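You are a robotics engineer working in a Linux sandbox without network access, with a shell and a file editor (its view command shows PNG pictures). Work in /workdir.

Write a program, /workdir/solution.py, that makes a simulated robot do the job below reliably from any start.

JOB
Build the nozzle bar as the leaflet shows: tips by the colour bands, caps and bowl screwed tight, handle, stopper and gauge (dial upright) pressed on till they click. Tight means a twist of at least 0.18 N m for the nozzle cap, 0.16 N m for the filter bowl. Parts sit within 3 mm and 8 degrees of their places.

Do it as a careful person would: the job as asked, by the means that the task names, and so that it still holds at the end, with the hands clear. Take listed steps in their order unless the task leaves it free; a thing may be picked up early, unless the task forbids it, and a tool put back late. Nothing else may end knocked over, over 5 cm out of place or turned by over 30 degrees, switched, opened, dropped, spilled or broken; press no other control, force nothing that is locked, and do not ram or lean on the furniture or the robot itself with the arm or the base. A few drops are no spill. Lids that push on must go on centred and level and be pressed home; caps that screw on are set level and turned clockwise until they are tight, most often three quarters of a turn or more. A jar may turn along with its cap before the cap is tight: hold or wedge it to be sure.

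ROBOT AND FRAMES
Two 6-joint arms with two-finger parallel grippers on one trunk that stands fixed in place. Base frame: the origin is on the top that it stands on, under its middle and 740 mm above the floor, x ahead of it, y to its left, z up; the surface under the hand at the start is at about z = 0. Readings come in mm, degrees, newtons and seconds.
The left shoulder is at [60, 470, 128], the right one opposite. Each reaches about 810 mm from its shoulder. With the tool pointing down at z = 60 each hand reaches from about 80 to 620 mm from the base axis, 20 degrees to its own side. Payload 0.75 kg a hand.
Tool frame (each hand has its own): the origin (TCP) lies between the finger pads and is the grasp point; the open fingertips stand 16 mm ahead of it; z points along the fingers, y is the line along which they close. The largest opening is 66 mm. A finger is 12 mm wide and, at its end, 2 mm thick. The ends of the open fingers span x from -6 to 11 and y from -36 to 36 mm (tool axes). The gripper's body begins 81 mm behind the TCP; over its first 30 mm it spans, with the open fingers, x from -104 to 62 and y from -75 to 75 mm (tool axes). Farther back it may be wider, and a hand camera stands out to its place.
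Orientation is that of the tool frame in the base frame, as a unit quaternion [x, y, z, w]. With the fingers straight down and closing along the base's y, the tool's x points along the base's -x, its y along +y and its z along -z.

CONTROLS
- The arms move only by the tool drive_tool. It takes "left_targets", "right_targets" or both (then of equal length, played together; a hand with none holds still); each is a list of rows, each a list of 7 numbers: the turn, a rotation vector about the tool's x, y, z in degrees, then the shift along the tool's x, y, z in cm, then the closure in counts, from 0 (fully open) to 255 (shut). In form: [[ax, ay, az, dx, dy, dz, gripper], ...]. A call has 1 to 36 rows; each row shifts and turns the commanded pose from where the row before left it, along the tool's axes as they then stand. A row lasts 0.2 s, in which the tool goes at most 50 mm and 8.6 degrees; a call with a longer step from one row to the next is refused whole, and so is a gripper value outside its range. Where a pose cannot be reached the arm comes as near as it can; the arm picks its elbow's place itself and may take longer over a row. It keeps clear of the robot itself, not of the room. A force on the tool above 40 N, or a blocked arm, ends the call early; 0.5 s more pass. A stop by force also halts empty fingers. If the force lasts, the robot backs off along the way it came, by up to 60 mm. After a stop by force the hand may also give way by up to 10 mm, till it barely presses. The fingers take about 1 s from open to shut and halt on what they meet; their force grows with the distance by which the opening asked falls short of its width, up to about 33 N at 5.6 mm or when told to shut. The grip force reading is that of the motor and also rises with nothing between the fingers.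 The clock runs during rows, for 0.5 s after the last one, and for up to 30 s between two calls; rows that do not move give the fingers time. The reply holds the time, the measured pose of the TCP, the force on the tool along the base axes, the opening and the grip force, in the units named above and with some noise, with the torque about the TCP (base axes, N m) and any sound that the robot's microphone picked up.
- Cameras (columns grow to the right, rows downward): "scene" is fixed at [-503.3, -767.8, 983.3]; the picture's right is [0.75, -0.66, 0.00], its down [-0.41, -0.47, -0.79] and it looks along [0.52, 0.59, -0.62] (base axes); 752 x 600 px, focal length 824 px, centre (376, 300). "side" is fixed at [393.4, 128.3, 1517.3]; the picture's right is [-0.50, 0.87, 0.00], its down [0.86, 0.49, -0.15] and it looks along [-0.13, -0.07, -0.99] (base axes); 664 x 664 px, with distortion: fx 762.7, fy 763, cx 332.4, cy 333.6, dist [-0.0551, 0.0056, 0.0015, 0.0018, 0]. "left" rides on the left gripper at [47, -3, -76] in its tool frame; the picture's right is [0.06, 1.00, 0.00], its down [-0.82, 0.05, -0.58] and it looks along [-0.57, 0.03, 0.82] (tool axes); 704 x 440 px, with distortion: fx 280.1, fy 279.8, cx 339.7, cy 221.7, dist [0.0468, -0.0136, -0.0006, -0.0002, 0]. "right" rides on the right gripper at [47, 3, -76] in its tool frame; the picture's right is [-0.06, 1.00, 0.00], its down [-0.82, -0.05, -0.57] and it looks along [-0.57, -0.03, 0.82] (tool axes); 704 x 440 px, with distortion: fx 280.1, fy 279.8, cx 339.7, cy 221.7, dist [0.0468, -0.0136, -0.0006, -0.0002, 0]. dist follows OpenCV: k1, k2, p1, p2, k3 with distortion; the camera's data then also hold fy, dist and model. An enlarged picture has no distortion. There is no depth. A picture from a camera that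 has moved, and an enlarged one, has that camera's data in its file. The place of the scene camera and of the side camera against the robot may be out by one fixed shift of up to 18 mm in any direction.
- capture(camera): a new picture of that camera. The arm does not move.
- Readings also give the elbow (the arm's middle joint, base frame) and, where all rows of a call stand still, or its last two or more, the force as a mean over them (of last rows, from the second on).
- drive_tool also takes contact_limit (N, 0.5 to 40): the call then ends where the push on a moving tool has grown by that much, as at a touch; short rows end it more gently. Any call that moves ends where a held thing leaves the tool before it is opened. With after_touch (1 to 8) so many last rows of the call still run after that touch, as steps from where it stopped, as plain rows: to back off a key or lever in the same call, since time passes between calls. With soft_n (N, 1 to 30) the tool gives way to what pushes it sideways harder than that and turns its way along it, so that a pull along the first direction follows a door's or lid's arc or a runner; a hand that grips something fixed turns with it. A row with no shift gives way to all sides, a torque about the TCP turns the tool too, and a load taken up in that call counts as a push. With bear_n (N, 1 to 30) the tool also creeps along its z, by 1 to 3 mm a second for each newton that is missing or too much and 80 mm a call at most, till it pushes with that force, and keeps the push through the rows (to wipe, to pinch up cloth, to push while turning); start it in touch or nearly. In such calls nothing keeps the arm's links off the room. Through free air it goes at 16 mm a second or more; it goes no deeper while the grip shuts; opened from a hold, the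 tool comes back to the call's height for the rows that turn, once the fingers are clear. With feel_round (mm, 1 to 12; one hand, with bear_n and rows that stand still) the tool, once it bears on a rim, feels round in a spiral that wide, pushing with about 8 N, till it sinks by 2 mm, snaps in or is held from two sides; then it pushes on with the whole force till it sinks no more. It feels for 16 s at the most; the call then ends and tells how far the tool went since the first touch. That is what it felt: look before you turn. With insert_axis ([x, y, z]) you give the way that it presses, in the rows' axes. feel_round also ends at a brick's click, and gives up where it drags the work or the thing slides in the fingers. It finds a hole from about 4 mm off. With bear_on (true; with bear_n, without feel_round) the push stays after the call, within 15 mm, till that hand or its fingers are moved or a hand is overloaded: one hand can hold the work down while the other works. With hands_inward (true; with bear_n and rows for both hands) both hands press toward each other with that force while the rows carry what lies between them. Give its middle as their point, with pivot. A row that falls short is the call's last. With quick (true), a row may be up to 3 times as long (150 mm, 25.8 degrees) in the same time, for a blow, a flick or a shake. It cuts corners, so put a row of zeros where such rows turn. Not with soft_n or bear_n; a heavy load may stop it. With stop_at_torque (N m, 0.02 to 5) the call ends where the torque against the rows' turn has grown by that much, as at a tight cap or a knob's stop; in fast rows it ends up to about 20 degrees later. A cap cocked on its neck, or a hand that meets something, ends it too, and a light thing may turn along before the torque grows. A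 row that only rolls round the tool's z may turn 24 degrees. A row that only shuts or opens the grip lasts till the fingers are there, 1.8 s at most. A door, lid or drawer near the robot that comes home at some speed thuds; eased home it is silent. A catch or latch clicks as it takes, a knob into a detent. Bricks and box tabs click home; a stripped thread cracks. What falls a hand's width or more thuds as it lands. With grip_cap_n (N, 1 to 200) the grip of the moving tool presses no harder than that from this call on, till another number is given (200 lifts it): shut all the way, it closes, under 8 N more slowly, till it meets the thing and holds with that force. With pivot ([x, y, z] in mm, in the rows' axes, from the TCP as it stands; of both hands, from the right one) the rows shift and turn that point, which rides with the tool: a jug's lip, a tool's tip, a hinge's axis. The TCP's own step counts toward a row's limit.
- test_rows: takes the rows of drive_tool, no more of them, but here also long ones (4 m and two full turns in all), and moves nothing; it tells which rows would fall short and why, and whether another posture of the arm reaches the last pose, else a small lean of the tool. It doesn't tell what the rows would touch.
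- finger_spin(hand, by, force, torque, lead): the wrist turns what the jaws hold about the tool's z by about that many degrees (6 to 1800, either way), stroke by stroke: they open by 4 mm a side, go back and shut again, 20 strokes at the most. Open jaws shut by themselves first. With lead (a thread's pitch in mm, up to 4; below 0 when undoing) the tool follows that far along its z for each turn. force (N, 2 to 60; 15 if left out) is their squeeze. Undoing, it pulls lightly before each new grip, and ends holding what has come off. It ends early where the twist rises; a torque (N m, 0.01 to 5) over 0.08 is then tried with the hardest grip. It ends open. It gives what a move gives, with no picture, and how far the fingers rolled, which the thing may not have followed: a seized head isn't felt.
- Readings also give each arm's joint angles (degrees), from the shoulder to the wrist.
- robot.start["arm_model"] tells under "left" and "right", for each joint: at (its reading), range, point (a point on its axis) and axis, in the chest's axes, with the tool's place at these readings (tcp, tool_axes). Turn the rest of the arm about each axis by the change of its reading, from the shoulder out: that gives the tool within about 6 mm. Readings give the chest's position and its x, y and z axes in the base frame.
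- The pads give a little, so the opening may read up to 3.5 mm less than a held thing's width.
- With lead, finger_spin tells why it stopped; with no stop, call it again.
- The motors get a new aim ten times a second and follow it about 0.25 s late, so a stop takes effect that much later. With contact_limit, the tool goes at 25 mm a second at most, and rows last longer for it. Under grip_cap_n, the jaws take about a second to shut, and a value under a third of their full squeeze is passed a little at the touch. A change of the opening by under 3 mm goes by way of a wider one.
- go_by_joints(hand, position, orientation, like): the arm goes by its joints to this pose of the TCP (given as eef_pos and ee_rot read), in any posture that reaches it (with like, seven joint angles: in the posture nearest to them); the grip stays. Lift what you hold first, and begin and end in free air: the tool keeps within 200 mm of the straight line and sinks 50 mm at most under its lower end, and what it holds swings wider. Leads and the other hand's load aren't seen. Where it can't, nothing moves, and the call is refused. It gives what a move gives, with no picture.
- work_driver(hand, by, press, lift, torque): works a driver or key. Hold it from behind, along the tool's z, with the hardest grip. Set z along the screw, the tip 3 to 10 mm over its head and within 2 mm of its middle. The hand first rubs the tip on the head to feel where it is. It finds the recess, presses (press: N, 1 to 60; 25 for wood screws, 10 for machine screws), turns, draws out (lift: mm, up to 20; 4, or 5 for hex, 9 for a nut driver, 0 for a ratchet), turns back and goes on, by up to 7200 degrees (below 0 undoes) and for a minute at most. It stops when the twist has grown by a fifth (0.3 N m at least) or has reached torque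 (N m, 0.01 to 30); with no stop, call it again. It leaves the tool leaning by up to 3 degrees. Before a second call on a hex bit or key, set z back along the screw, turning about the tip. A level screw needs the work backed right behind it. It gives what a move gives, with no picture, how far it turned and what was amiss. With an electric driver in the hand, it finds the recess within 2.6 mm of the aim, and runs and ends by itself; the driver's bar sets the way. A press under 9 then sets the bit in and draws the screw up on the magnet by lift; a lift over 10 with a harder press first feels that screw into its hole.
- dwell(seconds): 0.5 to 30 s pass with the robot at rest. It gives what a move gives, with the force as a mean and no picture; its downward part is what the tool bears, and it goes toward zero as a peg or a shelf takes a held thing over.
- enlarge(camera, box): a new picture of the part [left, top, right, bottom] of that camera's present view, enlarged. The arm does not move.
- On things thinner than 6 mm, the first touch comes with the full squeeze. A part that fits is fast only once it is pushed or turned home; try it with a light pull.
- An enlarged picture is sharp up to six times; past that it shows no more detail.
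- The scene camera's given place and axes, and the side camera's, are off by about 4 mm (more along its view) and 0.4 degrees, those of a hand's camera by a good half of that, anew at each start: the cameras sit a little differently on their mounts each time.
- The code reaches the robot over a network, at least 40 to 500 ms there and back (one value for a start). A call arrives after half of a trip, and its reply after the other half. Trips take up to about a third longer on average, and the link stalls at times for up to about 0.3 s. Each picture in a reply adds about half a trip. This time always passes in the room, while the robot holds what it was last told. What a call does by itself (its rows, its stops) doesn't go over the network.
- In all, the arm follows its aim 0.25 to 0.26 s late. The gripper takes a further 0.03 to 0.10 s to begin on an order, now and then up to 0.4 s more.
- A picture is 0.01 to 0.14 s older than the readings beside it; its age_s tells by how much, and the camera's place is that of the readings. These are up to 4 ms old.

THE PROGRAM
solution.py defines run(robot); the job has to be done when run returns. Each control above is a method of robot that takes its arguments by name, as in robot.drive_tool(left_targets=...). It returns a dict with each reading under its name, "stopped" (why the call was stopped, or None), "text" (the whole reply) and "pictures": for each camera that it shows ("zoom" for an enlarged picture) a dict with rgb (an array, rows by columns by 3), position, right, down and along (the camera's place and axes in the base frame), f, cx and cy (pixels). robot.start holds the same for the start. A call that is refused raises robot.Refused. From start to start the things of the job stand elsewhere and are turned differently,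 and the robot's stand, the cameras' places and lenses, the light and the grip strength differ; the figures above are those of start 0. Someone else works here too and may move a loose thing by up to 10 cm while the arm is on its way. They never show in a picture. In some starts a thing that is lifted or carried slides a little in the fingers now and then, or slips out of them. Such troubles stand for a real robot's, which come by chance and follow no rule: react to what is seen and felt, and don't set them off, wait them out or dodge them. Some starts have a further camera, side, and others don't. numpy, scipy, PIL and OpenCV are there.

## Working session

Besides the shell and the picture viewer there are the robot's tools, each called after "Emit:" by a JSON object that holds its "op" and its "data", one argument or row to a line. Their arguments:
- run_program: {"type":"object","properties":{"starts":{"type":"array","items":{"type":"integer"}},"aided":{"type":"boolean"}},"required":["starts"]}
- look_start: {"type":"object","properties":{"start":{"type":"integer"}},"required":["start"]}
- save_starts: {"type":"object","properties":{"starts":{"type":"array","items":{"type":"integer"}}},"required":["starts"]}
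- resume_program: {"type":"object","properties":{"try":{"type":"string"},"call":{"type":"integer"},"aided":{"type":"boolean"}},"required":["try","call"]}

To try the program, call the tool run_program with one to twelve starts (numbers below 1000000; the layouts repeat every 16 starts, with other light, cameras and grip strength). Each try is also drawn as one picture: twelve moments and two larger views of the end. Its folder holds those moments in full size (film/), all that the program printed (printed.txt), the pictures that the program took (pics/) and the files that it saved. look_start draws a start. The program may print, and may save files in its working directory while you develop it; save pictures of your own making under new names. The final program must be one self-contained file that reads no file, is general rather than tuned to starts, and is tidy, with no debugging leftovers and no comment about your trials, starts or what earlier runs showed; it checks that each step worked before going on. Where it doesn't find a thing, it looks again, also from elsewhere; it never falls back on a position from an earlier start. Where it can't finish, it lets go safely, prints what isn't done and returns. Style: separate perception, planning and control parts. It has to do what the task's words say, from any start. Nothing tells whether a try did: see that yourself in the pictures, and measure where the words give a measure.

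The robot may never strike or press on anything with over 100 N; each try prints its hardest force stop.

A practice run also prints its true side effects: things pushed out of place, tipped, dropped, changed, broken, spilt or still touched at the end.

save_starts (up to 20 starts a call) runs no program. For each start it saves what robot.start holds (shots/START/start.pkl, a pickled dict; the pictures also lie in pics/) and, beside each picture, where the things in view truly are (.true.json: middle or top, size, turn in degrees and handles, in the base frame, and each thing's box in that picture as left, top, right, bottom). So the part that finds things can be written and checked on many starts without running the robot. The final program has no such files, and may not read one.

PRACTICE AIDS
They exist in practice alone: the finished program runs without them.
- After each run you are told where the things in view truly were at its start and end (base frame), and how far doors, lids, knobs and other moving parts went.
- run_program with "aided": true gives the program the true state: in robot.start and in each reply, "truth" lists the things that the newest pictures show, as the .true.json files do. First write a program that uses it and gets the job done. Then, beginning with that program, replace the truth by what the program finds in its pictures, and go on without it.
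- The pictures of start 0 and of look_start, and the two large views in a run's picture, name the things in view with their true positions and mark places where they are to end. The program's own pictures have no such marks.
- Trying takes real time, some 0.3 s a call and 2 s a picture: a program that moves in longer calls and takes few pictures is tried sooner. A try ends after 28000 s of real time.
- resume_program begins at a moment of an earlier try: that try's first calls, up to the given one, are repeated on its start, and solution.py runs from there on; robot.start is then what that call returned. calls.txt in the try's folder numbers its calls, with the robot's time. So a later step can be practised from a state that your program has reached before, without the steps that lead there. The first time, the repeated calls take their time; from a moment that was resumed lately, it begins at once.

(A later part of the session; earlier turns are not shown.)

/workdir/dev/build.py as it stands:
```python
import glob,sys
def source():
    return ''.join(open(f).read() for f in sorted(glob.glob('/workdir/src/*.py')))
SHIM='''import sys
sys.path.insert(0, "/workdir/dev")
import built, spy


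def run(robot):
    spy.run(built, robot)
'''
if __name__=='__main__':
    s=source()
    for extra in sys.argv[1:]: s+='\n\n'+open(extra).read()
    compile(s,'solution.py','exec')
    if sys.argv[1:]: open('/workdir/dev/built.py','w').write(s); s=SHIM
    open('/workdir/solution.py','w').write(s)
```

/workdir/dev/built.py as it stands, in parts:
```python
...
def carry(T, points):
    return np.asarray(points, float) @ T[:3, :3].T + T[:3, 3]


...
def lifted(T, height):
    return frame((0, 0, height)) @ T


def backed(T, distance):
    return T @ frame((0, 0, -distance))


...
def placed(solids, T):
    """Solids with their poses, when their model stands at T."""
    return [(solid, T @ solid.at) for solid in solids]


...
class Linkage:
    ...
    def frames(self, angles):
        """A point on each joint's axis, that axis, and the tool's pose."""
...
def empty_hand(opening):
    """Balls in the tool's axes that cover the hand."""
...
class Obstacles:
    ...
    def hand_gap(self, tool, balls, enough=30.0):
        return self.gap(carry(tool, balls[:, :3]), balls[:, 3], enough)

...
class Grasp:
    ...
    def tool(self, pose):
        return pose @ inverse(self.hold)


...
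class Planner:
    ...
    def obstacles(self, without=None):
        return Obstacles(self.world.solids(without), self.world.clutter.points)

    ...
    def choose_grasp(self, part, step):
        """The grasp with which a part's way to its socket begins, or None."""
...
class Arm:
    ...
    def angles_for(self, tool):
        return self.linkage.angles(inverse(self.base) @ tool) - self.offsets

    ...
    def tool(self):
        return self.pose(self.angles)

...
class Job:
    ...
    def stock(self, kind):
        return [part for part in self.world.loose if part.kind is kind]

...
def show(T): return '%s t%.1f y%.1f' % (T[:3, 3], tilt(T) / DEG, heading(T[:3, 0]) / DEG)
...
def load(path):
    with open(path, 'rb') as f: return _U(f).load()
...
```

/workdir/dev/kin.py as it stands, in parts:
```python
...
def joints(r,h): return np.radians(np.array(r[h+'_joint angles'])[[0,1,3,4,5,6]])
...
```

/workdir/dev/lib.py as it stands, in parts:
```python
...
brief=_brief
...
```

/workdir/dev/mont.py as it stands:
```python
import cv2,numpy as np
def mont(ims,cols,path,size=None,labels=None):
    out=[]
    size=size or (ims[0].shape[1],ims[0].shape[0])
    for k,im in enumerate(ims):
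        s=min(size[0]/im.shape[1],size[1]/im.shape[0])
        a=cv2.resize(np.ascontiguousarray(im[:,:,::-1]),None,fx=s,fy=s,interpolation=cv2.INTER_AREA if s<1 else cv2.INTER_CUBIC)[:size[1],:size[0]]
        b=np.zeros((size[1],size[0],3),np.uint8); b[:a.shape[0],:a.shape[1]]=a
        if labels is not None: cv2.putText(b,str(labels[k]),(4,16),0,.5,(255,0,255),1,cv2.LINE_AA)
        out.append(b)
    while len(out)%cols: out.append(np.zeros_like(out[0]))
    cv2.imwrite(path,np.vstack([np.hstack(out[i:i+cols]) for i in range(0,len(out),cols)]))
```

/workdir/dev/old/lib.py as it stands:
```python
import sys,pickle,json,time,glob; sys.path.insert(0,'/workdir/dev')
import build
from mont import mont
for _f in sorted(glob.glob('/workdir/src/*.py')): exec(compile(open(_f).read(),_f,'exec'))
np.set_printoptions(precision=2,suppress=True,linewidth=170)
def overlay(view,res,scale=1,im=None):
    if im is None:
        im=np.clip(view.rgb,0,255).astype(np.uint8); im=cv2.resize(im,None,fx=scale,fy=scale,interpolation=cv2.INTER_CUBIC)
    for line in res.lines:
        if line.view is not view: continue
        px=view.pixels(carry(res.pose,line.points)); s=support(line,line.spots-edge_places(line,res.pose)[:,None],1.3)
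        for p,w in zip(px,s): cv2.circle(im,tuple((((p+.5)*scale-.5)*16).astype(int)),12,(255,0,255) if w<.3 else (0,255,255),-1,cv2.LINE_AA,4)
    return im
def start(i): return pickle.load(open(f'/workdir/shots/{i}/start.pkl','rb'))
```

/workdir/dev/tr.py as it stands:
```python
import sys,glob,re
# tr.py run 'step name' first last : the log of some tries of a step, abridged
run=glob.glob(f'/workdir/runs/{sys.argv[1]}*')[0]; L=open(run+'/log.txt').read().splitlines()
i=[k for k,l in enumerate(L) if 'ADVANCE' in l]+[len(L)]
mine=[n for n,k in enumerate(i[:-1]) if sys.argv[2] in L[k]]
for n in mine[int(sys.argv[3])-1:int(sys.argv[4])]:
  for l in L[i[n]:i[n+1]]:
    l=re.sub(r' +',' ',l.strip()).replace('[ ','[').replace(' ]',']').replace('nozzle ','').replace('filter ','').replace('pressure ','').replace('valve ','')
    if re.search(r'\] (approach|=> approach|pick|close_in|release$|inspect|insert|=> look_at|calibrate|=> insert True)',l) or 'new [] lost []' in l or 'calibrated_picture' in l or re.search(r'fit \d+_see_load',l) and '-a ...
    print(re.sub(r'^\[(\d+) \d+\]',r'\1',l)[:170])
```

```bash
cd /workdir; cat src/65_planner*
```

```text
# ======================================================================================
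# Planning: grasps, places and routes
# ======================================================================================

PITCHES = np.array([0, 2, 4, 6, 9, 13, 18, 24, 31, 38, 45, 52]) * DEG
TURNS = np.arange(24) * 15 * DEG
DETOUR_COST, CLUTTER_COST = 7.0, 25.0
RUN_UP = 6.0
CARRY_HEIGHTS = (75, 105, 135, 180, 240)

# Styles of gripping: the tool's offset in its own axes, its bank about its x in degrees, and a cost.
PLAIN, DEEP = [((0, 0, 0), 0, 0)], [((0, 0, 4.5), 0, 0)]
CRAMPED = [((x, 0, -3), bank, 2 + abs(bank) / 5) for x in (-4, 4) for bank in (0, -8, 8, -16, 16)]

# Balls (x, y, z, radius) that cover the gripper's body, its camera and the wrist.
BODY_BALLS = np.array([*[(x, y, -97, 19) for x in (-18, 18) for y in (-60, -30, 0, 30, 60)],
                       *[(x, y, -98, 19) for x in (-88, -62, -40, 46) for y in (-14, 14)],
                       (55, 0, -92, 24), (-78, 0, -118, 28), (48, 0, -120, 26),
                       (0, 0, -135, 44), (0, 0, -170, 42), (0, 0, -200, 44)], float)


@functools.lru_cache(maxsize=64)
def empty_hand(opening):
    """Balls in the tool's axes that cover the hand."""
    sections = np.array([(z, *xs, *ys) for z, xs, ys in FINGER_BULK])[::-1]
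    levels = [[np.interp(z, sections[:, 0], column) for column in sections.T] for z in np.linspace(8, -64, 8)]
    points = [(x, side * (opening / 2 + y), z) for z, x0, x1, *ys in [(PAD_END, *PAD_XS, 0, 2), *levels]
              for x in np.linspace(x0, x1, 4) for y in ys for side in (-1, 1)]
    return np.vstack([np.c_[points, np.zeros(len(points))], BODY_BALLS])


def loaded_hand(opening, load):
    """The same with a part in the fingers; its pose is in the tool's axes."""
    return np.vstack([empty_hand(opening), np.pad(carry(load.pose, load.kind.corners), ((0, 0), (0, 1)))])


class Obstacles:
    def __init__(self, scene, clutter=np.zeros((0, 3))):
        self.solids, self.scene, self.clutter = scene, [(solid, inverse(T)) for solid, T in scene], clutter
        self.middles = np.array([carry(T, solid.middle) for solid, T in scene])
        self.reaches = np.array([solid.reach for solid, _ in scene])

    def gap(self, points, radii, enough=30.0):
        """The least gap between balls and these solids or the table."""
        least = min(enough, (points[:, 2] - radii).min())
        near = cdist(self.middles, points) - self.reaches[:, None] - radii < least
        for number in np.flatnonzero(near.any(1)):
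            solid, T = self.scene[number]
            least = min(least, (solid.distance(carry(T, points[near[number]])) - radii[near[number]]).min())
        return least

    def hand_gap(self, tool, balls, enough=30.0):
        return self.gap(carry(tool, balls[:, :3]), balls[:, 3], enough)

    def dips_into_clutter(self, tool):
        middles, radii = carry(tool, BODY_BALLS[:, :3]), BODY_BALLS[:, 3]
        low = middles[:, 2] - radii < Clutter.HEIGHT
        return low.any() and (cdist(middles[low, :2], self.clutter[:, :2]) < radii[low, None] + 20).any()

    def arm_gap(self, arm, angles, balls):
        joints, _, tool = arm.linkage.frames(angles + arm.offsets)
        forearm = carry(arm.base, np.linspace(joints[2], joints[3], 7)[:-1])
        return min(self.hand_gap(arm.base @ tool, balls), self.gap(forearm, np.full(6, 40.0)))


def outward(arm, point):
    return unit((point - carry(arm.base, arm.linkage.shoulder)) * (1, 1, 0))


def near_robot(arms, point):
    """By how much a point on the table lies within the ring round the trunk or a pedestal in which the
    controller may hold a hand back."""
    return max(0, *(ring - np.linalg.norm((point - carry(arm.base, middle))[:2])
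                    for arm in arms for middle, ring in ((arm.linkage.shoulder, 190), ((0, 0, 0), 150))))


def within_reach(arm, tool):
    """The pose, leaned about its origin as little as brings it within the arm's reach; or None."""
    hinge = np.cross(outward(arm, tool[:3, 3]), EZ)
    for lean in sorted(np.arange(-40, 41, 2) * DEG, key=abs):
        leaned = frame(tool[:3, 3], rot(hinge * lean) @ tool[:3, :3])
        if within_range(arm.angles_for(leaned), np.array([0, 0, 3, 0, 0, 0]) * DEG):
            return leaned
    return None


def joint_cost(arm, tool):
    """How awkward a pose is for an arm's joints; infinite if they can't take it with room to spare."""
    angles = arm.angles_for(tool)
    if not within_range(angles, np.array([5, 3, 0, 15, 4, 10]) * DEG) or arm.linkage.meets_itself(angles):
        return np.inf
    stretch = max(0, 53 * DEG - angles[2]) / (17 * DEG)
    return stretch ** 2 + 0.5 * abs(angles[3]) + 0.25 * abs(angles[5] - arm.angles[5])


def crowding(obstacles, tool, balls, ways_out):
    """How cramped a hand is at a pose and on its ways out; infinite if it doesn't fit."""
    if obstacles.hand_gap(tool, balls, 0) < -0.5:
        return np.inf
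    gap = min(obstacles.hand_gap(pose, balls, 10) for pose in ways_out)
    return (10 - gap) ** 2 / 14 + CLUTTER_COST * obstacles.dips_into_clutter(tool) if gap > 0 else np.inf


def hand_axes(closing, along):
    return np.c_[np.cross(closing, along), closing, along]


def lean(hold):
    """The angle between the fingers and the way in which the held part goes on."""
    return angle_between(hold[:3, 2], -EZ)


def between_fingers(hold, kind):
    """A part's pose in the tool's axes once the fingers have centred and squared it."""
    axis = hold[:3, 2]
    by_ends = abs(axis[1]) > 0.7
    pinch = kind.middle if by_ends else kind.pinch * EZ
    R = swing(axis, axis * ((0, 1, 0) if by_ends else (1, 0, 1))) @ hold[:3, :3]
    return frame(carry(hold, pinch) * (1, 0, 1) - R @ pinch, R)


def pinching(part, pinch, R, width, offset):
    """The tool's pose, turned as R and offset in its own axes, with a point of a part between the pads. It is drawn
    back as far as the part's flange and the table ask; also tells how deep the point then lies in the pads."""
    tool = frame(pinch + R @ np.subtract(offset, part.kind.pad), R)
    ends, axis = grid(PAD_XS, (-width / 2 - 4, width / 2 + 4), [PAD_END]), part.pose[:3, 2]
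    if width == part.kind.width:
        tool[:3, 3] += axis * max(part.kind.deepest - ((carry(tool, ends) - part.pose[:3, 3]) @ axis).min(), 0)
    tool[2, 3] -= min(carry(tool, ends)[:, 2].min(), 0)
    return tool, PAD_END - (pinch - tool[:3, 3]) @ R[:, 2]


def way_cost(arms, start, end):
    """A rough cost of taking a part from one point to another: high if no one arm reaches both."""
    spans = [[np.linalg.norm((point - arm.linkage.shoulder)[:2]) for point in (start, end)] for arm in arms]
    return min(DETOUR_COST, *(max(first - 550, 0) / 25 + max(last - 550, 0) / 20 for first, last in spans)
               ) + np.linalg.norm(end - start) / 500


@dataclass
class Grasp:
    """A way to grip a part: its pose in the tool's axes, its width, and the opening to come with."""
    arm: "Arm"
    hold: np.ndarray
    width: float
    opening: float
    cost: float
    score: float = 0.0  # the best with which the held part's outline has been matched

    def tool(self, pose):
        return pose @ inverse(self.hold)


@dataclass
class Placing:
    """A pose to bring a held part to: in its socket, or else on the table."""
    pose: np.ndarray
    in_socket: bool
    cost: float


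@dataclass
class Shove:
    """A way to move a part along the table: pushed by a fingertip, or pinched at its edge and dragged."""
    arm: "Arm"
    start: np.ndarray  # the tool's pose
    opening: float
    pinches: bool
    cost: float
    stroke: np.ndarray = None


def pushes(arm, corners, way):
    """Poses from which the lower one of the fingers pushes the part with these corners along a way."""
    middle = corners.mean(0)
    contact = (middle + (((corners - middle) @ way).min() - RUN_UP) * way) * (1, 1, 0) + 3 * EZ
    postures = [*itertools.product([0], (0, 15, 35), (-10, 0, 10)), *itertools.product([FULL_OPENING], (50, 55, 60), [0])]
    for (opening, pitch, bank), up in itertools.product(postures, (-1, 1)):
        R = rot(way * bank * DEG) @ rot(np.cross(way, EZ) * pitch * DEG) @ hand_axes(up * way, -EZ)
        yield Shove(arm, frame(contact - R @ (3, -up * opening / 2, PAD_END), R), opening, False, pitch * DEG)


def drags(arm, corners, way):
    """Poses in which the pads catch the edge of the part with these corners that faces along a way."""
    for pitch, side, offset in itertools.product(PITCHES[5:], (-1, 1), np.arange(4, 30, 3)):
        R = hand_axes(side * np.cross(EZ, way), -way * np.sin(pitch) - EZ * np.cos(pitch))
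        start = frame((corners.mean(0) + offset * way) * (1, 1, 0) - R @ (2, 0, PAD_END), R)
        start[2, 3] += 1.5 - carry(start, grid(PAD_XS, [0], [PAD_END]))[:, 2].min()
        x, y, z = carry(inverse(start), corners).T
        bite = np.min([x - PAD_XS[0], PAD_XS[1] - x, PAD_END - z], 0).max()
        if bite > 2.5 and np.abs(y).max() < FULL_OPENING / 2 - 2:
            yield Shove(arm, start, min(round(2 * np.abs(y).max()) + 12, FULL_OPENING), True, offset / 2 - bite)


def closing_lines(arm, part):
    """The directions along which the fingers can close on a part, with its width, a cost, and the
    point between the fingers."""
    kind, R = part.kind, part.pose[:3, :3]
    if kind is HANDLE:
        lines = [(R @ rot(EZ * turn * DEG) @ (way * EX), kind.width, abs(turn) / 15)
                 for turn in (0, -12, 12) for way in (-1, 1)] + [(way * R[:, 1], HANDLE_SPAN, 2) for way in (-1, 1)]
    else:
        level = abs(R[2, 2]) > np.cos(12 * DEG)
        first = unit(np.cross(R[:, 2], outward(arm, part.middle) if level else EZ))
        lines = [(rot(R[:, 2] * turn) @ first, kind.width, 0) for turn in TURNS]
    lines = [(*line, carry(part.pose, kind.pinch * EZ)) for line in lines]
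    if kind in TIPS.values():
        lines += [(line[0], FLANGE_WIDTH, 3, carry(part.pose, FLANGE_HEIGHT * EZ)) for line in lines]
    lines += [(way * R[:, 2], kind.height, 3, part.middle) for way in (-1, 1)]
    awkward = outward(arm, part.middle) * near_robot([arm], part.middle) / 15
    return [(line, width, cost + 4 * abs(line[2]) + abs(line @ awkward), pinch)
            for line, width, cost, pinch in lines if abs(line[2]) < 0.55]


class Planner:
    def __init__(self, world, arms):
        self.world, self.arms = world, arms
        self.failures = []  # arms and poses of the tool at which a grip or a look went wrong
        self.barred = []  # arms and poses of the tool that the controller doesn't allow

    def obstacles(self, without=None):
        return Obstacles(self.world.solids(without), self.world.clutter.points)

    # ----- gripping

    def mistrust(self, arm, tool):
        def count(entries, distance):
            return sum(other is arm and np.linalg.norm(change(pose, tool) * (1, 1, 1, 50, 50, 50)) < distance
                       for other, pose in entries)

        return np.inf if count(self.barred, 10) else 6 * count(self.failures, 30)

    def grasps(self, part, obstacles, pitches=PITCHES, styles=PLAIN):
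        """For each arm and each lean of the fingers, the best ways to grip a part; cheapest first."""
        kind, found = part.kind, {}
        for arm, (offset, bank, awkward) in itertools.product(self.arms, styles):
            lines = [line for line in closing_lines(arm, part) if not self.world.under_bar(line[3])]
            for (closing, width, cost, pinch), pitch in itertools.product(lines, np.unique(np.r_[-pitches, pitches])):
                along = rot(closing * pitch) @ unit(closing * closing[2] - EZ)
                tool, bite = pinching(part, pinch, hand_axes(closing, along) @ rot(EX * bank * DEG), width, offset)
                hold = inverse(tool) @ part.pose
                if bite < 0.8 or kind in TIPS.values() and (lean(hold) > 100 * DEG) != (width == FLANGE_WIDTH):
                    continue
                key = (arm.hand, width, round(np.arctan2(hold[0, 2], -hold[2, 2]) / DEG),
                       round(heading(hold[1, :3]) / DEG) if kind.turns else 0)
                cost += awkward + lean(hold) / (12 * DEG) + abs(pitch) / (30 * DEG) + max(3 - bite, 0)
                cost += 3 * max(hold[0, 2], 0)  # leaning toward the camera, a part hides its own foot
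                cost += joint_cost(arm, tool) + self.mistrust(arm, tool)
                for spare, extra in ((15, 0), (8, 1.5)):
                    if cost + extra < (found[key].cost if key in found else np.inf):
                        opening = min(width + spare, FULL_OPENING)
                        first = lifted(tool, 8) if stands(part) else backed(tool, -8 / along[2])
                        total = cost + extra + crowding(obstacles, tool, empty_hand(opening),
                                                        (first, backed(tool, 22), backed(tool, 50)))
                        if total < (found[key].cost if key in found else np.inf):
                            found[key] = Grasp(arm, hold, width, opening, total)
        return sorted(found.values(), key=lambda grasp: grasp.cost)

    def way_out(self, grasp, part):
        """Where to take a part first that has just been gripped: straight up, unless it lies under something."""
        tool, obstacles = grasp.arm.tool, self.obstacles(part)
        balls = loaded_hand(grasp.opening, Part(part.kind, grasp.hold))
        is_free = stands(part) or obstacles.hand_gap(lifted(tool, 14), balls) > 2
        return lifted(tool, 40) if is_free else backed(tool, 55)

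    def shove(self, part):
        """The best way to move a part that can't be gripped to where it has more room, or None."""
        obstacles, corners, options = self.obstacles(part), carry(part.pose, part.kind.corners), []
        lengths = np.r_[0:30:2, 30:100:6]
        for arm, way in itertools.product(self.arms, [rot(EZ * turn) @ EX for turn in TURNS]):
            gaps = np.array([obstacles.gap(corners + length * way, np.zeros(len(corners)), 0) for length in lengths])
            middles = part.middle * (1, 1, 0) + np.outer(lengths, way)
            room = np.minimum(np.min([distance_to(obstacles.solids, middles + z * EZ) for z in (8, 35)], 0), 45)
            for shove in itertools.chain(pushes(arm, corners, way), drags(arm, corners, way)):
                start, balls = shove.start, empty_hand(shove.opening)
                cost = shove.cost + joint_cost(arm, start) + self.mistrust(arm, start)
                cost += CLUTTER_COST * obstacles.dips_into_clutter(start)
                if (cost == np.inf or obstacles.hand_gap(backed(start, 40), balls, 4) < 3
                        or obstacles.hand_gap(start, empty_hand(10) if shove.pinches else balls, 1) < 0):
                    continue
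                for length, gap, gain in zip(lengths, gaps, room - room[0]):
                    stroke = (length + RUN_UP * (not shove.pinches)) * way
                    if gap < gaps[0] - 3 or obstacles.hand_gap(frame(stroke) @ start, balls, 1) < 0:
                        break
                    if gain > 5:
                        options.append(replace(shove, stroke=stroke, cost=cost - gain / 2 + length / 50))
        return min(options, key=lambda option: option.cost, default=None)

    # ----- placing

    def best_turn(self, grasp, kind, pose, turns, rise, obstacles):
        """Of these turns about a part's axis, given with a cost, the best one to bring it to a pose."""
        balls, best = empty_hand(min(grasp.width + 8, FULL_OPENING)), (np.inf, None)
        for turn, extra in turns:
            turned = pose @ frame(R=rot(EZ * turn))
            tool = grasp.tool(turned)
            cost = extra + (np.pi - tilt(tool)) / (30 * DEG)
            if cost < best[0]:
                cost += max(joint_cost(grasp.arm, tool), joint_cost(grasp.arm, lifted(tool, rise)))
            if cost < best[0]:
                cost += crowding(obstacles, lifted(tool, 2), balls,
                                 (lifted(tool, 10), lifted(tool, rise + 15), backed(tool, 35)))
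            if cost < best[0]:
                best = (cost, turned)
        return best

    def free_turns(self, grasp, pose):
        """All turns about a part's axis, counted from one at which the fingers close level and across the arm."""
        across = np.cross(pose[:3, 2], outward(grasp.arm, pose[:3, 3]) if abs(pose[2, 2]) > 0.9 else EZ)
        return heading(across @ pose[:3, :3]) - heading(grasp.hold[1, :3]) + TURNS

    def seating(self, grasp, step, obstacles, turn_known=True):
        """The best way to bring a held part to its socket; a wrong way round costs another grip."""
        kind = step.kind
        pose = self.world.bar @ frame((0, step.y, step.rest))
        if lean(grasp.hold) > 75 * DEG:
            return None
        keyed = kind.turns and turn_known
        turns = [(2 * np.pi * k / kind.turns, 0) for k in range(kind.turns if keyed else 0)]
        turns += [(turn, 5 if keyed else 0.7 * abs(np.sin(turn + heading(grasp.hold[1, :3]) - np.pi / 2)))
                  for turn in self.free_turns(grasp, pose)]
        cost, pose = self.best_turn(grasp, kind, pose, turns, step.entry + 4 - step.rest, obstacles)
        cost += max(lean(grasp.hold) / (10 * DEG) - 2, 0) ** 2
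        return Placing(pose, True, cost) if cost < np.inf else None

    def direct(self, part, grasps, step, obstacles, seatings):
        """Of some grasps, the cheapest that takes a part straight to its socket, and the cost in all."""
        best = (np.inf, None)
        for grasp in grasps:
            if grasp.cost < best[0]:
                key = (grasp.arm.hand, grasp.width, *np.round(grasp.hold[:3, 2 - 2 * bool(part.kind.turns):3], 2).ravel())
                if key not in seatings:
                    seatings[key] = self.seating(grasp, step, obstacles, part.turn_known)
                if seatings[key] and grasp.cost + seatings[key].cost < best[0]:
                    best = (grasp.cost + seatings[key].cost, grasp)
        return best

    def roomy_spots(self, kind, obstacles):
        """Free spots on the table: some that both arms reach, and one that is handy for each."""
        points = grid(np.arange(110, 470, 20), np.arange(-300, 301, 20), [0])
        room = distance_to(obstacles.solids, points + 10 * EZ) - kind.reach
        spans = np.array([np.linalg.norm((points - carry(arm.base, arm.linkage.shoulder))[:, :2], axis=1)
                          for arm in self.arms])
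        cramped = np.where(room > 14, np.maximum(60 - room, 0) / 12, np.inf)
        cramped += np.maximum(170 - np.linalg.norm(points, axis=1), 0) / 20
        spots = []
        for span, count in ((spans.max(0), 4), *((span, 1) for span in spans)):
            cost = cramped + ((span - 380) / 110) ** 2
            for _ in range(count):
                spots.append(points[cost.argmin()])
                cost[np.linalg.norm(points - spots[-1], axis=1) < 45] = np.inf
        return spots

    def has_room(self, grasp, kind, pose):
        """Whether a held part and the opened hand keep clear of all else at a pose on the table."""
        obstacles = self.obstacles()
        return (distance_to(obstacles.solids, carry(pose, kind.corners)).min() > 5
                and obstacles.hand_gap(lifted(grasp.tool(pose), 5), empty_hand(min(grasp.width + 8, FULL_OPENING))) > 0)

    def stopovers(self, step, obstacles):
        """Poses on the table for a part, with what the rest of its way costs: standing ones, then leaning
        ones, from which it can go to its socket; then any that leave more room."""
        kind, seatings = step.kind, {}
        spots = self.roomy_spots(kind, obstacles)

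        def poses(tilt_deg):
            turns = TURNS[::2] if tilt_deg % 180 else TURNS[:12:3] if kind is HANDLE else [0]
            return [frame(spot) @ kind.resting(tilt_deg, turn) for spot in spots for turn in turns]

        for tilt_deg, pitches in ((0, PITCHES[[0, 2, 4, 6]]), (kind.tilts[1], PITCHES[6:])):
            costs = [(self.direct(part, self.grasps(part, obstacles, pitches), step, obstacles, seatings)[0], part.pose)
                     for part in (Part(kind, pose) for pose in poses(tilt_deg))]
            yield sorted((entry for entry in costs if entry[0] < np.inf), key=lambda entry: entry[0])
        yield [(5 * DETOUR_COST + tilt_deg / 5, pose) for tilt_deg in sorted(kind.tilts) for pose in poses(tilt_deg)]

    def setting_down(self, grasp, kind, stopovers, obstacles):
        """The best of these stopovers to bring a held part to."""
        best = None
        for onward, pose in stopovers:
            if best and onward + DETOUR_COST >= best.cost:
                break
            turns = (0, np.pi) if kind is HANDLE else self.free_turns(grasp, pose)
            cost, pose = self.best_turn(grasp, kind, pose, [(turn, 0) for turn in turns], 15, obstacles)
            if cost + onward + DETOUR_COST < (best.cost if best else np.inf):
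                best = Placing(pose, False, cost + onward + DETOUR_COST)
        return best

    def choose_grasp(self, part, step):
        """The grasp with which a part's way to its socket begins, or None."""
        obstacles = self.obstacles(part)
        grasps = self.grasps(part, obstacles)
        if not grasps or grasps[0].cost > 12:
            grasps += self.grasps(part, obstacles, styles=CRAMPED)
        cost, best = self.direct(part, grasps, step, obstacles, {})
        if cost > DETOUR_COST + 3:
            for stopovers in self.stopovers(step, obstacles) if grasps else ():
                for grasp in grasps:
                    if stopovers and grasp.cost + DETOUR_COST + stopovers[0][0] < cost:
                        placing = self.setting_down(grasp, part.kind, stopovers, obstacles)
                        if placing and grasp.cost + placing.cost < cost:
                            cost, best = grasp.cost + placing.cost, grasp
                if cost < 3 * DETOUR_COST:
                    break
        return best

    def choose_placing(self, grasp, step, turn_known, socket=True):
        """Where to take a part that is in the hand, or None."""
        obstacles = self.obstacles()
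        best = self.seating(grasp, step, obstacles, turn_known) if socket else None
        if not best or best.cost > DETOUR_COST + 3:
            for stopovers in self.stopovers(step, obstacles):
                options = [best, self.setting_down(grasp, step.kind, stopovers, obstacles)]
                best = min(filter(None, options), key=lambda placing: placing.cost, default=None)
                if best and best.cost < 3 * DETOUR_COST:
                    break
        return best

    def stroke(self, arm, part, opening):
        """The least and the most roll of the longest stroke with which a hand can turn a part."""
        obstacles, balls, ends = self.obstacles(part), empty_hand(opening), []
        for way in (-1, 1):
            turn = 0
            while (abs(arm.roll + turn + way * 10 * DEG) < 160 * DEG
                   and obstacles.hand_gap(arm.tool @ frame(R=rot(EZ * (turn + way * 10 * DEG))), balls) > 3):
                turn += way * 10 * DEG
            ends.append(arm.roll + turn)
        length = min(ends[1] - ends[0], 150 * DEG)
        least = np.clip(arm.roll - length / 2, ends[0], ends[1] - length)
        return least, least + length

    # ----- looking and travelling

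    def vantage(self, point, distance, arms=None, away_from=None):
        """An arm and a pose from which its camera sees a point, by choice from another side; from low
        down if the point lies under the bar."""
        obstacles, balls, best = self.obstacles(), empty_hand(FULL_OPENING), (np.inf, None, None)
        scene, low = self.world.solids(loose=False), self.world.under_bar(point)
        for arm, turn, farther in itertools.product(arms or self.arms, TURNS[::2], (0, 45)):
            ways = [rot(EZ * side * DEG) @ self.world.bar[:3, 0] for side in (-30, 0, 30, 150, 180, 210)]
            for way, slant in itertools.product(*((ways, (40, 52)) if low else ([outward(arm, point)], (0, 15, 30, 45)))):
                R = rot(np.cross(way, EZ) * slant * DEG) @ rot(EZ * turn) @ np.diag([-1, 1, -1])
                tool = frame(point - R @ (20 - 0.25 * (distance + farther), 0, distance + farther), R)
                sight = point - carry(tool, arm.mount[:3, 3])
                cost = farther / 10 + joint_cost(arm, tool) + self.mistrust(arm, tool)
                cost += 12 * abs(sight[2] / (sight @ self.world.bar[:3, 0])) if low else slant / 15
                cost += 0 if away_from is None else 6 * unit(sight) @ away_from
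                if cost < best[0] and obstacles.hand_gap(tool, balls) > 24:
                    hidden = np.linalg.norm(sight) - cast(scene, point - sight, unit(sight)[None])[0][0]
                    best = min(best, (cost + 12 * (hidden > 30), arm, tool), key=lambda option: option[0])
        return best[1:]

    def route(self, arm, goal, load=None):
        """A path to a pose: up, over and down, no higher than it needs to be; or None."""
        obstacles, opening = self.obstacles(), round(arm.opening)
        balls = loaded_hand(opening, load) if load else empty_hand(opening)
        ends = (arm.tool, goal)
        bottoms = [(carry(T, balls[:, :3])[:, 2] - balls[:, 3]).min() for T in ends]
        wanted = min(obstacles.hand_gap(T, balls, 14) for T in ends) - 3
        best = (-np.inf, None)
        for height, tucked in itertools.product(CARRY_HEIGHTS, (False, True)):
            up, over = (within_reach(arm, lifted(T, max(height - bottom, 0))) for T, bottom in zip(ends, bottoms))
            if up is None or over is None:
                continue
            corners = [arm.angles_for(up), arm.angles_for(over)]
            if tucked:
                middle = arm.pose((corners[0] + corners[1]) / 2)
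                span = np.linalg.norm((middle[:3, 3] - carry(arm.base, arm.linkage.shoulder))[:2])
                middle = within_reach(arm, frame(outward(arm, middle[:3, 3]) * (330 - span)) @ middle)
                if middle is None:
                    continue
                corners.insert(1, arm.angles_for(middle))
            sweep = [angles for a, b in zip(corners, corners[1:])
                     for angles in np.linspace(a, b, int(np.abs(b - a).max() / (3 * DEG)) + 2)[1:]]
            climb, descent = arm.line(up), arm.line(goal, over)
            lowest = min((carry(arm.pose(angles), balls[:, :3])[:, 2] - balls[:, 3]).min() for angles in sweep)
            short = np.linalg.norm(change(up, over) * (1, 1, 1, 60, 60, 60)) < 30
            spare = min(min(obstacles.arm_gap(arm, angles, balls) for angles in sweep) - (wanted if short else 16),
                        min(obstacles.arm_gap(arm, angles, balls) for angles in (climb + descent)[::2]) - wanted,
                        lowest - 65)
            if spare > best[0]:
                best = (spare, climb + sweep + descent)
            if spare >= 0:
                break
        return best[1] if best[0] > -10 else None
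```

```bash
cd /workdir/dev; python3 tr.py 034_start114 'nozzle cap 2' 1 4 | cut -c1-200 | head -70; echo ......; python3 tr.py 034_start114 'nozzle cap 4' 1 2 | cut -c1-200;  python3 tr.py 034_start114 'nozzle cap 4' 9 9 | cut -c1-200
```

```text
491 ==== ADVANCE cap 2 try 1
491 choose_grasp G(left lean18 w32 o47 c2.3)
491 move left [167.3 270.5 69.1] t162.0 y167.2 None
494 examine 302 cap@[185.4 266.3 -0.9] t0.4 y0.1 moved [0.1 -0.2 0.3]
494 choose_grasp G(left lean18 w32 o47 c2.4)
496 fit 303_pinpoint score 0.59 n 318 chg [0.2 -0.1 0.1 -0. -0. 0.]
496 settle miss [1.4 0.3 -3.6] F [0. 0. 1.3]
497 settle miss [0.4 0.3 -0.7] F [-0.7 -0.4 1.2]
497 reach_down True miss [0.4 0.3 -0.7] F [-0.7 -0.4 1.2]
498 grip F [-0.7 0.2 2.9] z 21.8 open 30.8
498 => close_in cap@[185.6 266.2 -0.8] t0.4 y0.1
500 see_load hold [5. 0.2 21.9] t161.9 y166.4
500 choose_placing P(True [415. -10. 74.] t0.0 y-25.3 c1.7)
500 move left [413.3 -8.9 145.4] t161.9 y141.7 cap@[5. 0.2 21.9] t161.9 y166.4
501 SAID drive_tool: stopped in row 8 (left hand): the held thing left the tool; the commanded pose is now the measured one
501 BEHIND ['move', 'travel'] [168.4 -167.6 3.8] F [0.9 -2.7 0.2] stopped in row 8 (left hand): the held thing left the tool; the commanded pose is now the measured one
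cap 2: stopped in row 8 (left hand): the held thing left the tool; the commanded pose is now the measured one
501 recover cap 2
503 => release cap@[246.4 158.8 119.1] t2.0 y-5.7
503 look_at (246.64, 158.50, 19.50) 150
503 move left [229.1 158.5 169.5] t180.0 y180.0 None
506 ==== ADVANCE cap 2 try 2
506 choose_grasp G(left lean76 w32 o47 c7.2) (14.1s)
506 move left [437.5 614.3 71.9] t167.0 y179.5 None
510 examine 311 None moved None
cap 2: the cap isn't where it was
510 recover cap 2
512 look_at (421.90, 614.38, 19.50) 150
512 move left [404.4 614.4 169.5] t180.0 y180.0 None
515 ==== ADVANCE cap 2 try 3
515 choose_grasp G(left lean92 w32 o47 c8.0) (13.6s)
515 move left [611.8 616.3 73.6] t178.0 y-179.3 None
518 stock 315 0.1s 11 new ['gauge@[673.4 494.7 25.1] t95.5 y63.7'] lost []
519 examine 316 None moved None
cap 2: the cap isn't where it was
519 recover cap 2
521 look_at (611.33, 616.31, 19.50) 150
521 move left [556.7 607.3 160.] t165.0 y179.5 None
524 ==== ADVANCE cap 2 try 4
524 choose_grasp G(right lean9 w32 o47 c1.1)
525 move right [206.2 -254.8 72.] t171.0 y-128.2 None
529 examine 321 cap@[212. -247.5 0.8] t0.1 y0.0 moved [0.2 0.7 0.3]
529 choose_grasp G(right lean9 w32 o47 c1.1)
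531 fit 322_pinpoint score 0.59 n 335 chg [-0.3 -0.3 0.1 -0.1 -0. 0.]
531 settle miss [0.5 -0.6 -3.5] F [0.1 -0.2 1.5]
532 settle miss [-0.8 0.5 -0.5] F [-0.2 0.8 1.6]
532 reach_down True miss [-0.8 0.5 -0.5] F [-0.2 0.8 1.6]
533 grip F [-1.5 -0.9 7.2] z 23.2 open 30.2
533 => close_in cap@[211.6 -247.8 0.9] t0.2 y0.0
535 see_load hold [2.4 -0.1 22.2] t171.0 y-127.9
535 choose_placing P(True [415. -10. 74.] t0.0 y-16.2 c1.2)
535 move right [414.1 -10.7 145.3] t171.0 y-144.5 cap@[2.4 -0.1 22.2] t171.0 y-127.9
537 see_load hold [2.4 -0.1 22.3] t170.9 y-128.0
537 fit 328_sight_socket score 0.52 n 455 chg [0.5 -0.1 0.8 -0.1 -0.3 0.]
537 SIGHT foot [-0.1 0.4 116.] axis [0.9 0.5]
538 FOLLOW settle want [0.14 -1.83 4.84 -0.48 -3.99 0.55] got [0.07 -1.04 3.6 -0.48 -3.17 0.71] trail [-0.24 0.73 -0.4 -0.15 0.09 0.12] asked [0.2 -0.4 -7.] err [1.1 0.1 
539 FOLLOW trim want [0. 0. 0. 0.2 0.21 -0.26] got [0.04 -0.36 0.62 -0.01 -0.31 0.02] trail [0.24 -0.73 0.4 -0.15 -0.09 0.12] asked [-1.1 -0.1 -0.1] err [0.3 -0.2 0.4] fo
539 settle miss [-0.3 0.2 1.] F [4.4 5.2 1.7]
540 see_load hold [2.4 -0.1 22.3] t171.0 y-128.1
540 fit 331_sight_socket score 0.52 n 453 chg [0.3 0. 0.4 -0. -0.2 0.1]
540 SIGHT foot [0.4 -0.3 108.3] axis [0.1 0.3]
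541 FOLLOW trim want [0. 0. 0. 0.13 0.01 -0.19] got [0.15 -0.07 -0.1 0.6 0.68 -0.09] trail [0.2 -0.37 -0.22 0.15 0.09 -0.12] asked [-0.4 0.3 -0.] err [-4. 0.4 0.9] foot [
542 FOLLOW settle want [-0.14 -0.38 0.81 -0.49 -1.27 -0.08] got [-0.02 -0.5 0.98 -0.42 -1.56 -0.11] trail [0.05 -0.3 -0.12 -0.15 -0.09 -0.12] asked [4. -0.4 -0.1] err [-0
543 FOLLOW trim want [0. 0. 0. -0.4 0.15 0.18] got [-0. -0.03 0.01 -0.37 -0.03 0.] trail [-0.24 -0.61 0.23 -0.15 0.09 -0.09] asked [0.8 -1.4 -0.] err [0.3 0.6 0.3] foot [
544 FOLLOW trim want [0. 0. 0. -0.03 0.17 0.18] got [-0.03 -0.17 0.52 0.01 -0.19 -0.01] trail [-0.24 -0.58 0.21 -0.15 0.09 0.12] asked [-0.3 -0.6 -0.1] err [-0.1 -0.4 -1.
544 settle miss [0.1 0.4 0.5] F [4.1 6.4 1.6]
545 FOLLOW trim want [0. 1.14 0. -0.01 -0.11 0.05] got [0.03 0.66 -0.03 -0.21 0.01 -0.03] trail [-0.21 -0.41 -0.31 -0.15 0.09 0.12] asked [-0. -0.1 -11.5] err [0.3 -0.4 5
546 FOLLOW trim want [0. -1.39 0. 0.01 0.18 -0.07] got [-0.05 -0.97 -0.07 -0.01 0.62 0.01] trail [-0.24 0.73 -0.28 0.05 -0.09 0.12] asked [-0.2 -0.1 14.] err [-0.5 -1.6 -
547 see_load hold [2.4 -0.1 22.3] t170.8 y-128.1
547 fit 334_sight_socket score 0.51 n 454 chg [0.3 0.2 0.3 -0. -0.2 0.1]
......
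714 ==== ADVANCE cap 4 try 1
714 look_at [530. 470. 19.5] 180 None
715 move left [505. 470. 199.5] t180.0 y180.0 None
717 look_at [330. 470. 19.5] 180 None
717 move left [305. 470. 199.5] t180.0 y180.0 None
719 look_at [130. 470. 19.5] 180 None
719 move left [151.7 457.5 199.5] t180.0 y-30.0 None
721 stock 402 0.6s 9 new ['cap@[116.2 279.6 24.3] t179.8 y180.0'] lost []
721 choose_grasp G(left lean135 w32 o47 c13.8) (30.3s)
721 move left [129.2 240.2 51.1] t135.0 y108.6 None
723 BEHIND ['move', 'travel'] [-5.7 -3.9 3.4] F [-0.1 -0.3 0.1]
726 examine 405 cap@[116.3 284.2 24.3] t179.3 y-180.0 moved [0.1 -0.3 0.3]
726 choose_grasp G(left lean134 w32 o47 c13.0) (34.5s)
728 fit 406_pinpoint score 0.47 n 299 chg [-0.1 0.2 0.7 -0. 0.1 0.2]
729 settle miss [0.7 -0.2 0.1] F [-0.1 -0.1 0.5]
732 settle miss [0.5 -0.1 1.] F [-0.4 -0.5 0.9]
733 shift F [0.1 -2.2 4.4] z 13.3 open 46.9
733 reach_down True miss [0.2 0.2 1.8] F [0.1 -2.2 4.4]
734 grip F [-0.4 0.1 3.5] z 13.3 open 30.2
734 => close_in cap@[116.4 284.4 23.6] t179.4 y179.8
736 see_load hold [11.9 0.1 -3.3] t45.1 y-76.9
736 choose_placing P(False [182. 120. 15.6] t90.0 y90.0 c22.7) (15.2s)
736 set_down [182. 120. 15.6] t90.0 y90.0
736 move left [171.2 120.1 87.7] t135.1 y-0.4 cap@[11.9 0.1 -3.3] t45.1 y-76.9
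739 see_load hold [11.5 0. -2.2] t42.9 y-75.5
740 settle miss [2.1 0.1 0.8] F [-2. 0.5 0.7]
743 => release cap@[182. 119.4 15.2] t89.9 y89.9
743 => set_down True
743 ==== ADVANCE cap 4 try 2
743 choose_grasp G(right lean38 w32 o47 c7.9) (1.6s)
744 move right [166.6 102.1 88.4] t165.0 y-120.6 None
745 BEHIND ['move', 'travel'] [-3. 8.2 17.3] F [0.1 -1.6 0.4]
747 examine 415 cap@[180.4 119.7 16.7] t90.4 y-10.3 moved [0.3 0.1 -0.1]
747 choose_grasp G(right lean38 w32 o47 c8.1) (1.8s)
747 move right [120.8 119.9 52.9] t128.0 y179.8 None
cap 4: no clear way for the arm
747 recover cap 4
749 look_at (170.00, 120.00, 19.50) 150
750 move left [161.2 135.2 169.5] t180.0 y120.0 None
806 ==== ADVANCE cap 4 try 9
806 choose_grasp G(right lean41 w32 o47 c5.7) (1.4s)
807 move right [124.5 118.6 56.6] t135.0 y2.9 None
cap 4: no clear way for the arm
807 recover cap 4
807 look_at (167.93, 120.76, 19.50) 150
807 move left [159.2 135.9 169.5] t180.0 y120.0 None
808 BEHIND ['move', 'travel'] [-4.9 -3. 5.1] F [-1.1 2.4 -1.3]
```

```bash
cd /workdir/dev; cat ../src/60_linkage*; cat > t_route.py <<'EOF'
from lib import *
job=load('../runs/034_start114/ck0806.pkl'); P=job.crew.planner; W=job.world
step=job.steps[11]; part=job.stock(CAP)[0]; print([brief(p) for p in W.loose])
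g=P.choose_grasp(part,step); print(brief(g)); arm=g.arm; tool=g.tool(part.pose); hover=backed(tool,50)
ob=P.obstacles(); balls=empty_hand(47)
for T in (tool,hover,lifted(hover,40),lifted(hover,100),lifted(hover,200)):
    a=arm.angles_for(T); joints,_,t=arm.linkage.frames(a+arm.offsets); fore=carry(arm.base,np.linspace(joints[2],joints[3],7)[:-1])
    print(show(T),a/DEG,'hand',ob.hand_gap(T,balls),'fore',ob.gap(fore,np.full(6,40.)), 'robot',Obstacles(placed(ROBOT,W.base)).hand_gap(T,balls), joints[2],joints[3])
EOF
python3 t_route.py
```

```text
# ======================================================================================
# Planning: an arm's kinematics
# ======================================================================================

JOINT_RANGE = np.array([(-170, 170), (-100, 66), (21, 172), (-170, 170), (12, 122), (-170, 170)]) * DEG
UPPER_ARM, FOREARM, HAND, ELBOW_BEND = 305.85, 300.0, 199.75, 11.227 * DEG


class Linkage:
    """Six joints: waist, shoulder, elbow, forearm roll, wrist and tool roll."""

    def __init__(self, shoulder, mirrored):
        self.shoulder = np.array(shoulder, float)
        self.signs = np.array([-1, 1, 1, -1, 1, -1]) if mirrored else np.ones(6)

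    def frames(self, angles):
        """A point on each joint's axis, that axis, and the tool's pose."""
        waist, shoulder, elbow, twist, wrist, roll = angles * self.signs
        plane = rot(EZ * waist)
        bend = self.shoulder + plane @ rot(EY * (shoulder + ELBOW_BEND))[:, 2] * UPPER_ARM
        fore = plane @ rot(EY * (shoulder + elbow)) @ rot(EZ * twist)
        centre = bend + fore[:, 2] * FOREARM
        R = fore @ rot(EY * wrist) @ rot(EZ * roll)
        points = np.array([self.shoulder, self.shoulder, bend, centre, centre, centre])
        axes = np.array([EZ, plane[:, 1], plane[:, 1], fore[:, 2], fore[:, 1], R[:, 2]])
        return points, axes * self.signs[:, None], frame(centre + R[:, 2] * HAND, R)

    def pose(self, angles):
        return self.frames(angles)[2]

    def jacobian(self, angles):
        """The small change of the tool's pose, in its own axes, for each joint."""
        points, axes, T = self.frames(angles)
        return np.c_[np.cross(axes, T[:3, 3] - points) @ T[:3, :3], axes @ T[:3, :3]].T

    def friction(self, angles):
        """How far each joint trails its command; the shoulder does so the more, the farther it reaches."""
        lever = np.linalg.norm((self.frames(angles)[0][2:4].mean(0) - self.shoulder)[:2])
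        return np.array([0.24, 0.13 + lever / 660, 0.4, 0.15, 0.09, 0.12]) * DEG

    def meets_itself(self, angles):
        """Whether the gripper's body comes too near the shoulder."""
        body = carry(self.pose(angles), [(0, y, -97) for y in (-30, 0, 30)])
        return np.linalg.norm(body - self.shoulder + 14 * EZ, axis=1).min() < 143

    def angles(self, T):
        """The angles for a pose of the tool, elbow up; out of reach, those of the stretched arm."""
        way = T[:3, 3] - T[:3, 2] * HAND - self.shoulder
        out, span = np.hypot(*way[:2]), np.linalg.norm(way)
        cosine = (UPPER_ARM ** 2 + span ** 2 - FOREARM ** 2) / (2 * UPPER_ARM * span)
        upper = np.arctan2(out, way[2]) - np.arccos(np.clip(cosine, -1, 1))
        fore = np.arctan2(out - UPPER_ARM * np.sin(upper), way[2] - UPPER_ARM * np.cos(upper))
        M = (rot(EZ * heading(way)) @ rot(EY * fore)).T @ T[:3, :3]
        return self.signs * [heading(way), upper - ELBOW_BEND, fore - upper + ELBOW_BEND, heading(M[:, 2]),
                             np.arccos(np.clip(M[2, 2], -1, 1)), np.arctan2(M[2, 1], -M[2, 0])]


def within_range(angles, spare=0):
    return bool(((angles >= JOINT_RANGE[:, 0] + spare) & (angles <= JOINT_RANGE[:, 1] - spare)).all())
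['filter bowl@[368.21 304.54  -0.7 ] t0.3 y2.3', 'red tip@[ 488.55 -334.71    3.27] t51.7 y137.4', 'valve handle@[ 499.21 -321.21    0.17] t0.0 y122.4', 'red tip@[294.25  28.26  12.75] t0.2 y0.3', 'filter screen@[345.16   9.14   1.17] t1.2 y-4.0', 'stopper@[198.02  26.77   0.  ] t0.1 y-0.0', 'pressure gauge@[292.83 -31.13   6.63] t0.2 y0.3', 'pressure gauge@[673.39 494.65  25.12] t95.5 y63.7', 'nozzle cap@[179.87 121.36  14.68] t85.5 y-168.1']
G(right lean41 w32 o47 c5.7)
[159.79 120.35  21.22] t135.0 y2.9 [ 92.76  56.26  49.7  -45.69  80.65 -78.06] hand 5.52597930060228 fore -2.3238041960631364 robot 5.52597930060228 [  45.03 -187.15  243.41] [ 29.78 101.03 161.45]
[124.48 118.56  56.58] t135.0 y2.9 [ 96.3   53.98  47.23 -44.72  86.44 -79.06] hand 13.663589553259555 fore -21.23401719941471 robot 13.663589553259555 [  28.16 -193.39  254.57] [ -5.51  99.06 196.81]
[124.48 118.56  96.58] t135.0 y2.9 [ 96.3   52.05  43.23 -44.47  90.62 -83.26] hand 30.0 fore -11.472542428500375 robot 30.0 [  28.66 -197.79  263.88] [ -5.51  99.03 236.81]
[124.48 118.56 156.58] t135.0 y2.9 [ 96.3   52.34  31.19 -44.89  98.93 -91.58] hand 30.0 fore 1.3757049135960813 robot 30.0 [  28.59 -197.1   262.48] [ -5.5   98.97 296.81]
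[124.48 118.56 256.58] t135.0 y2.9 [  96.3    53.28   11.68  -48.15  111.67 -105.51] hand 30.0 fore 22.713408378427744 robot 30.0 [  28.34 -194.95  257.97] [ -2.71  74.83 385.45]
```

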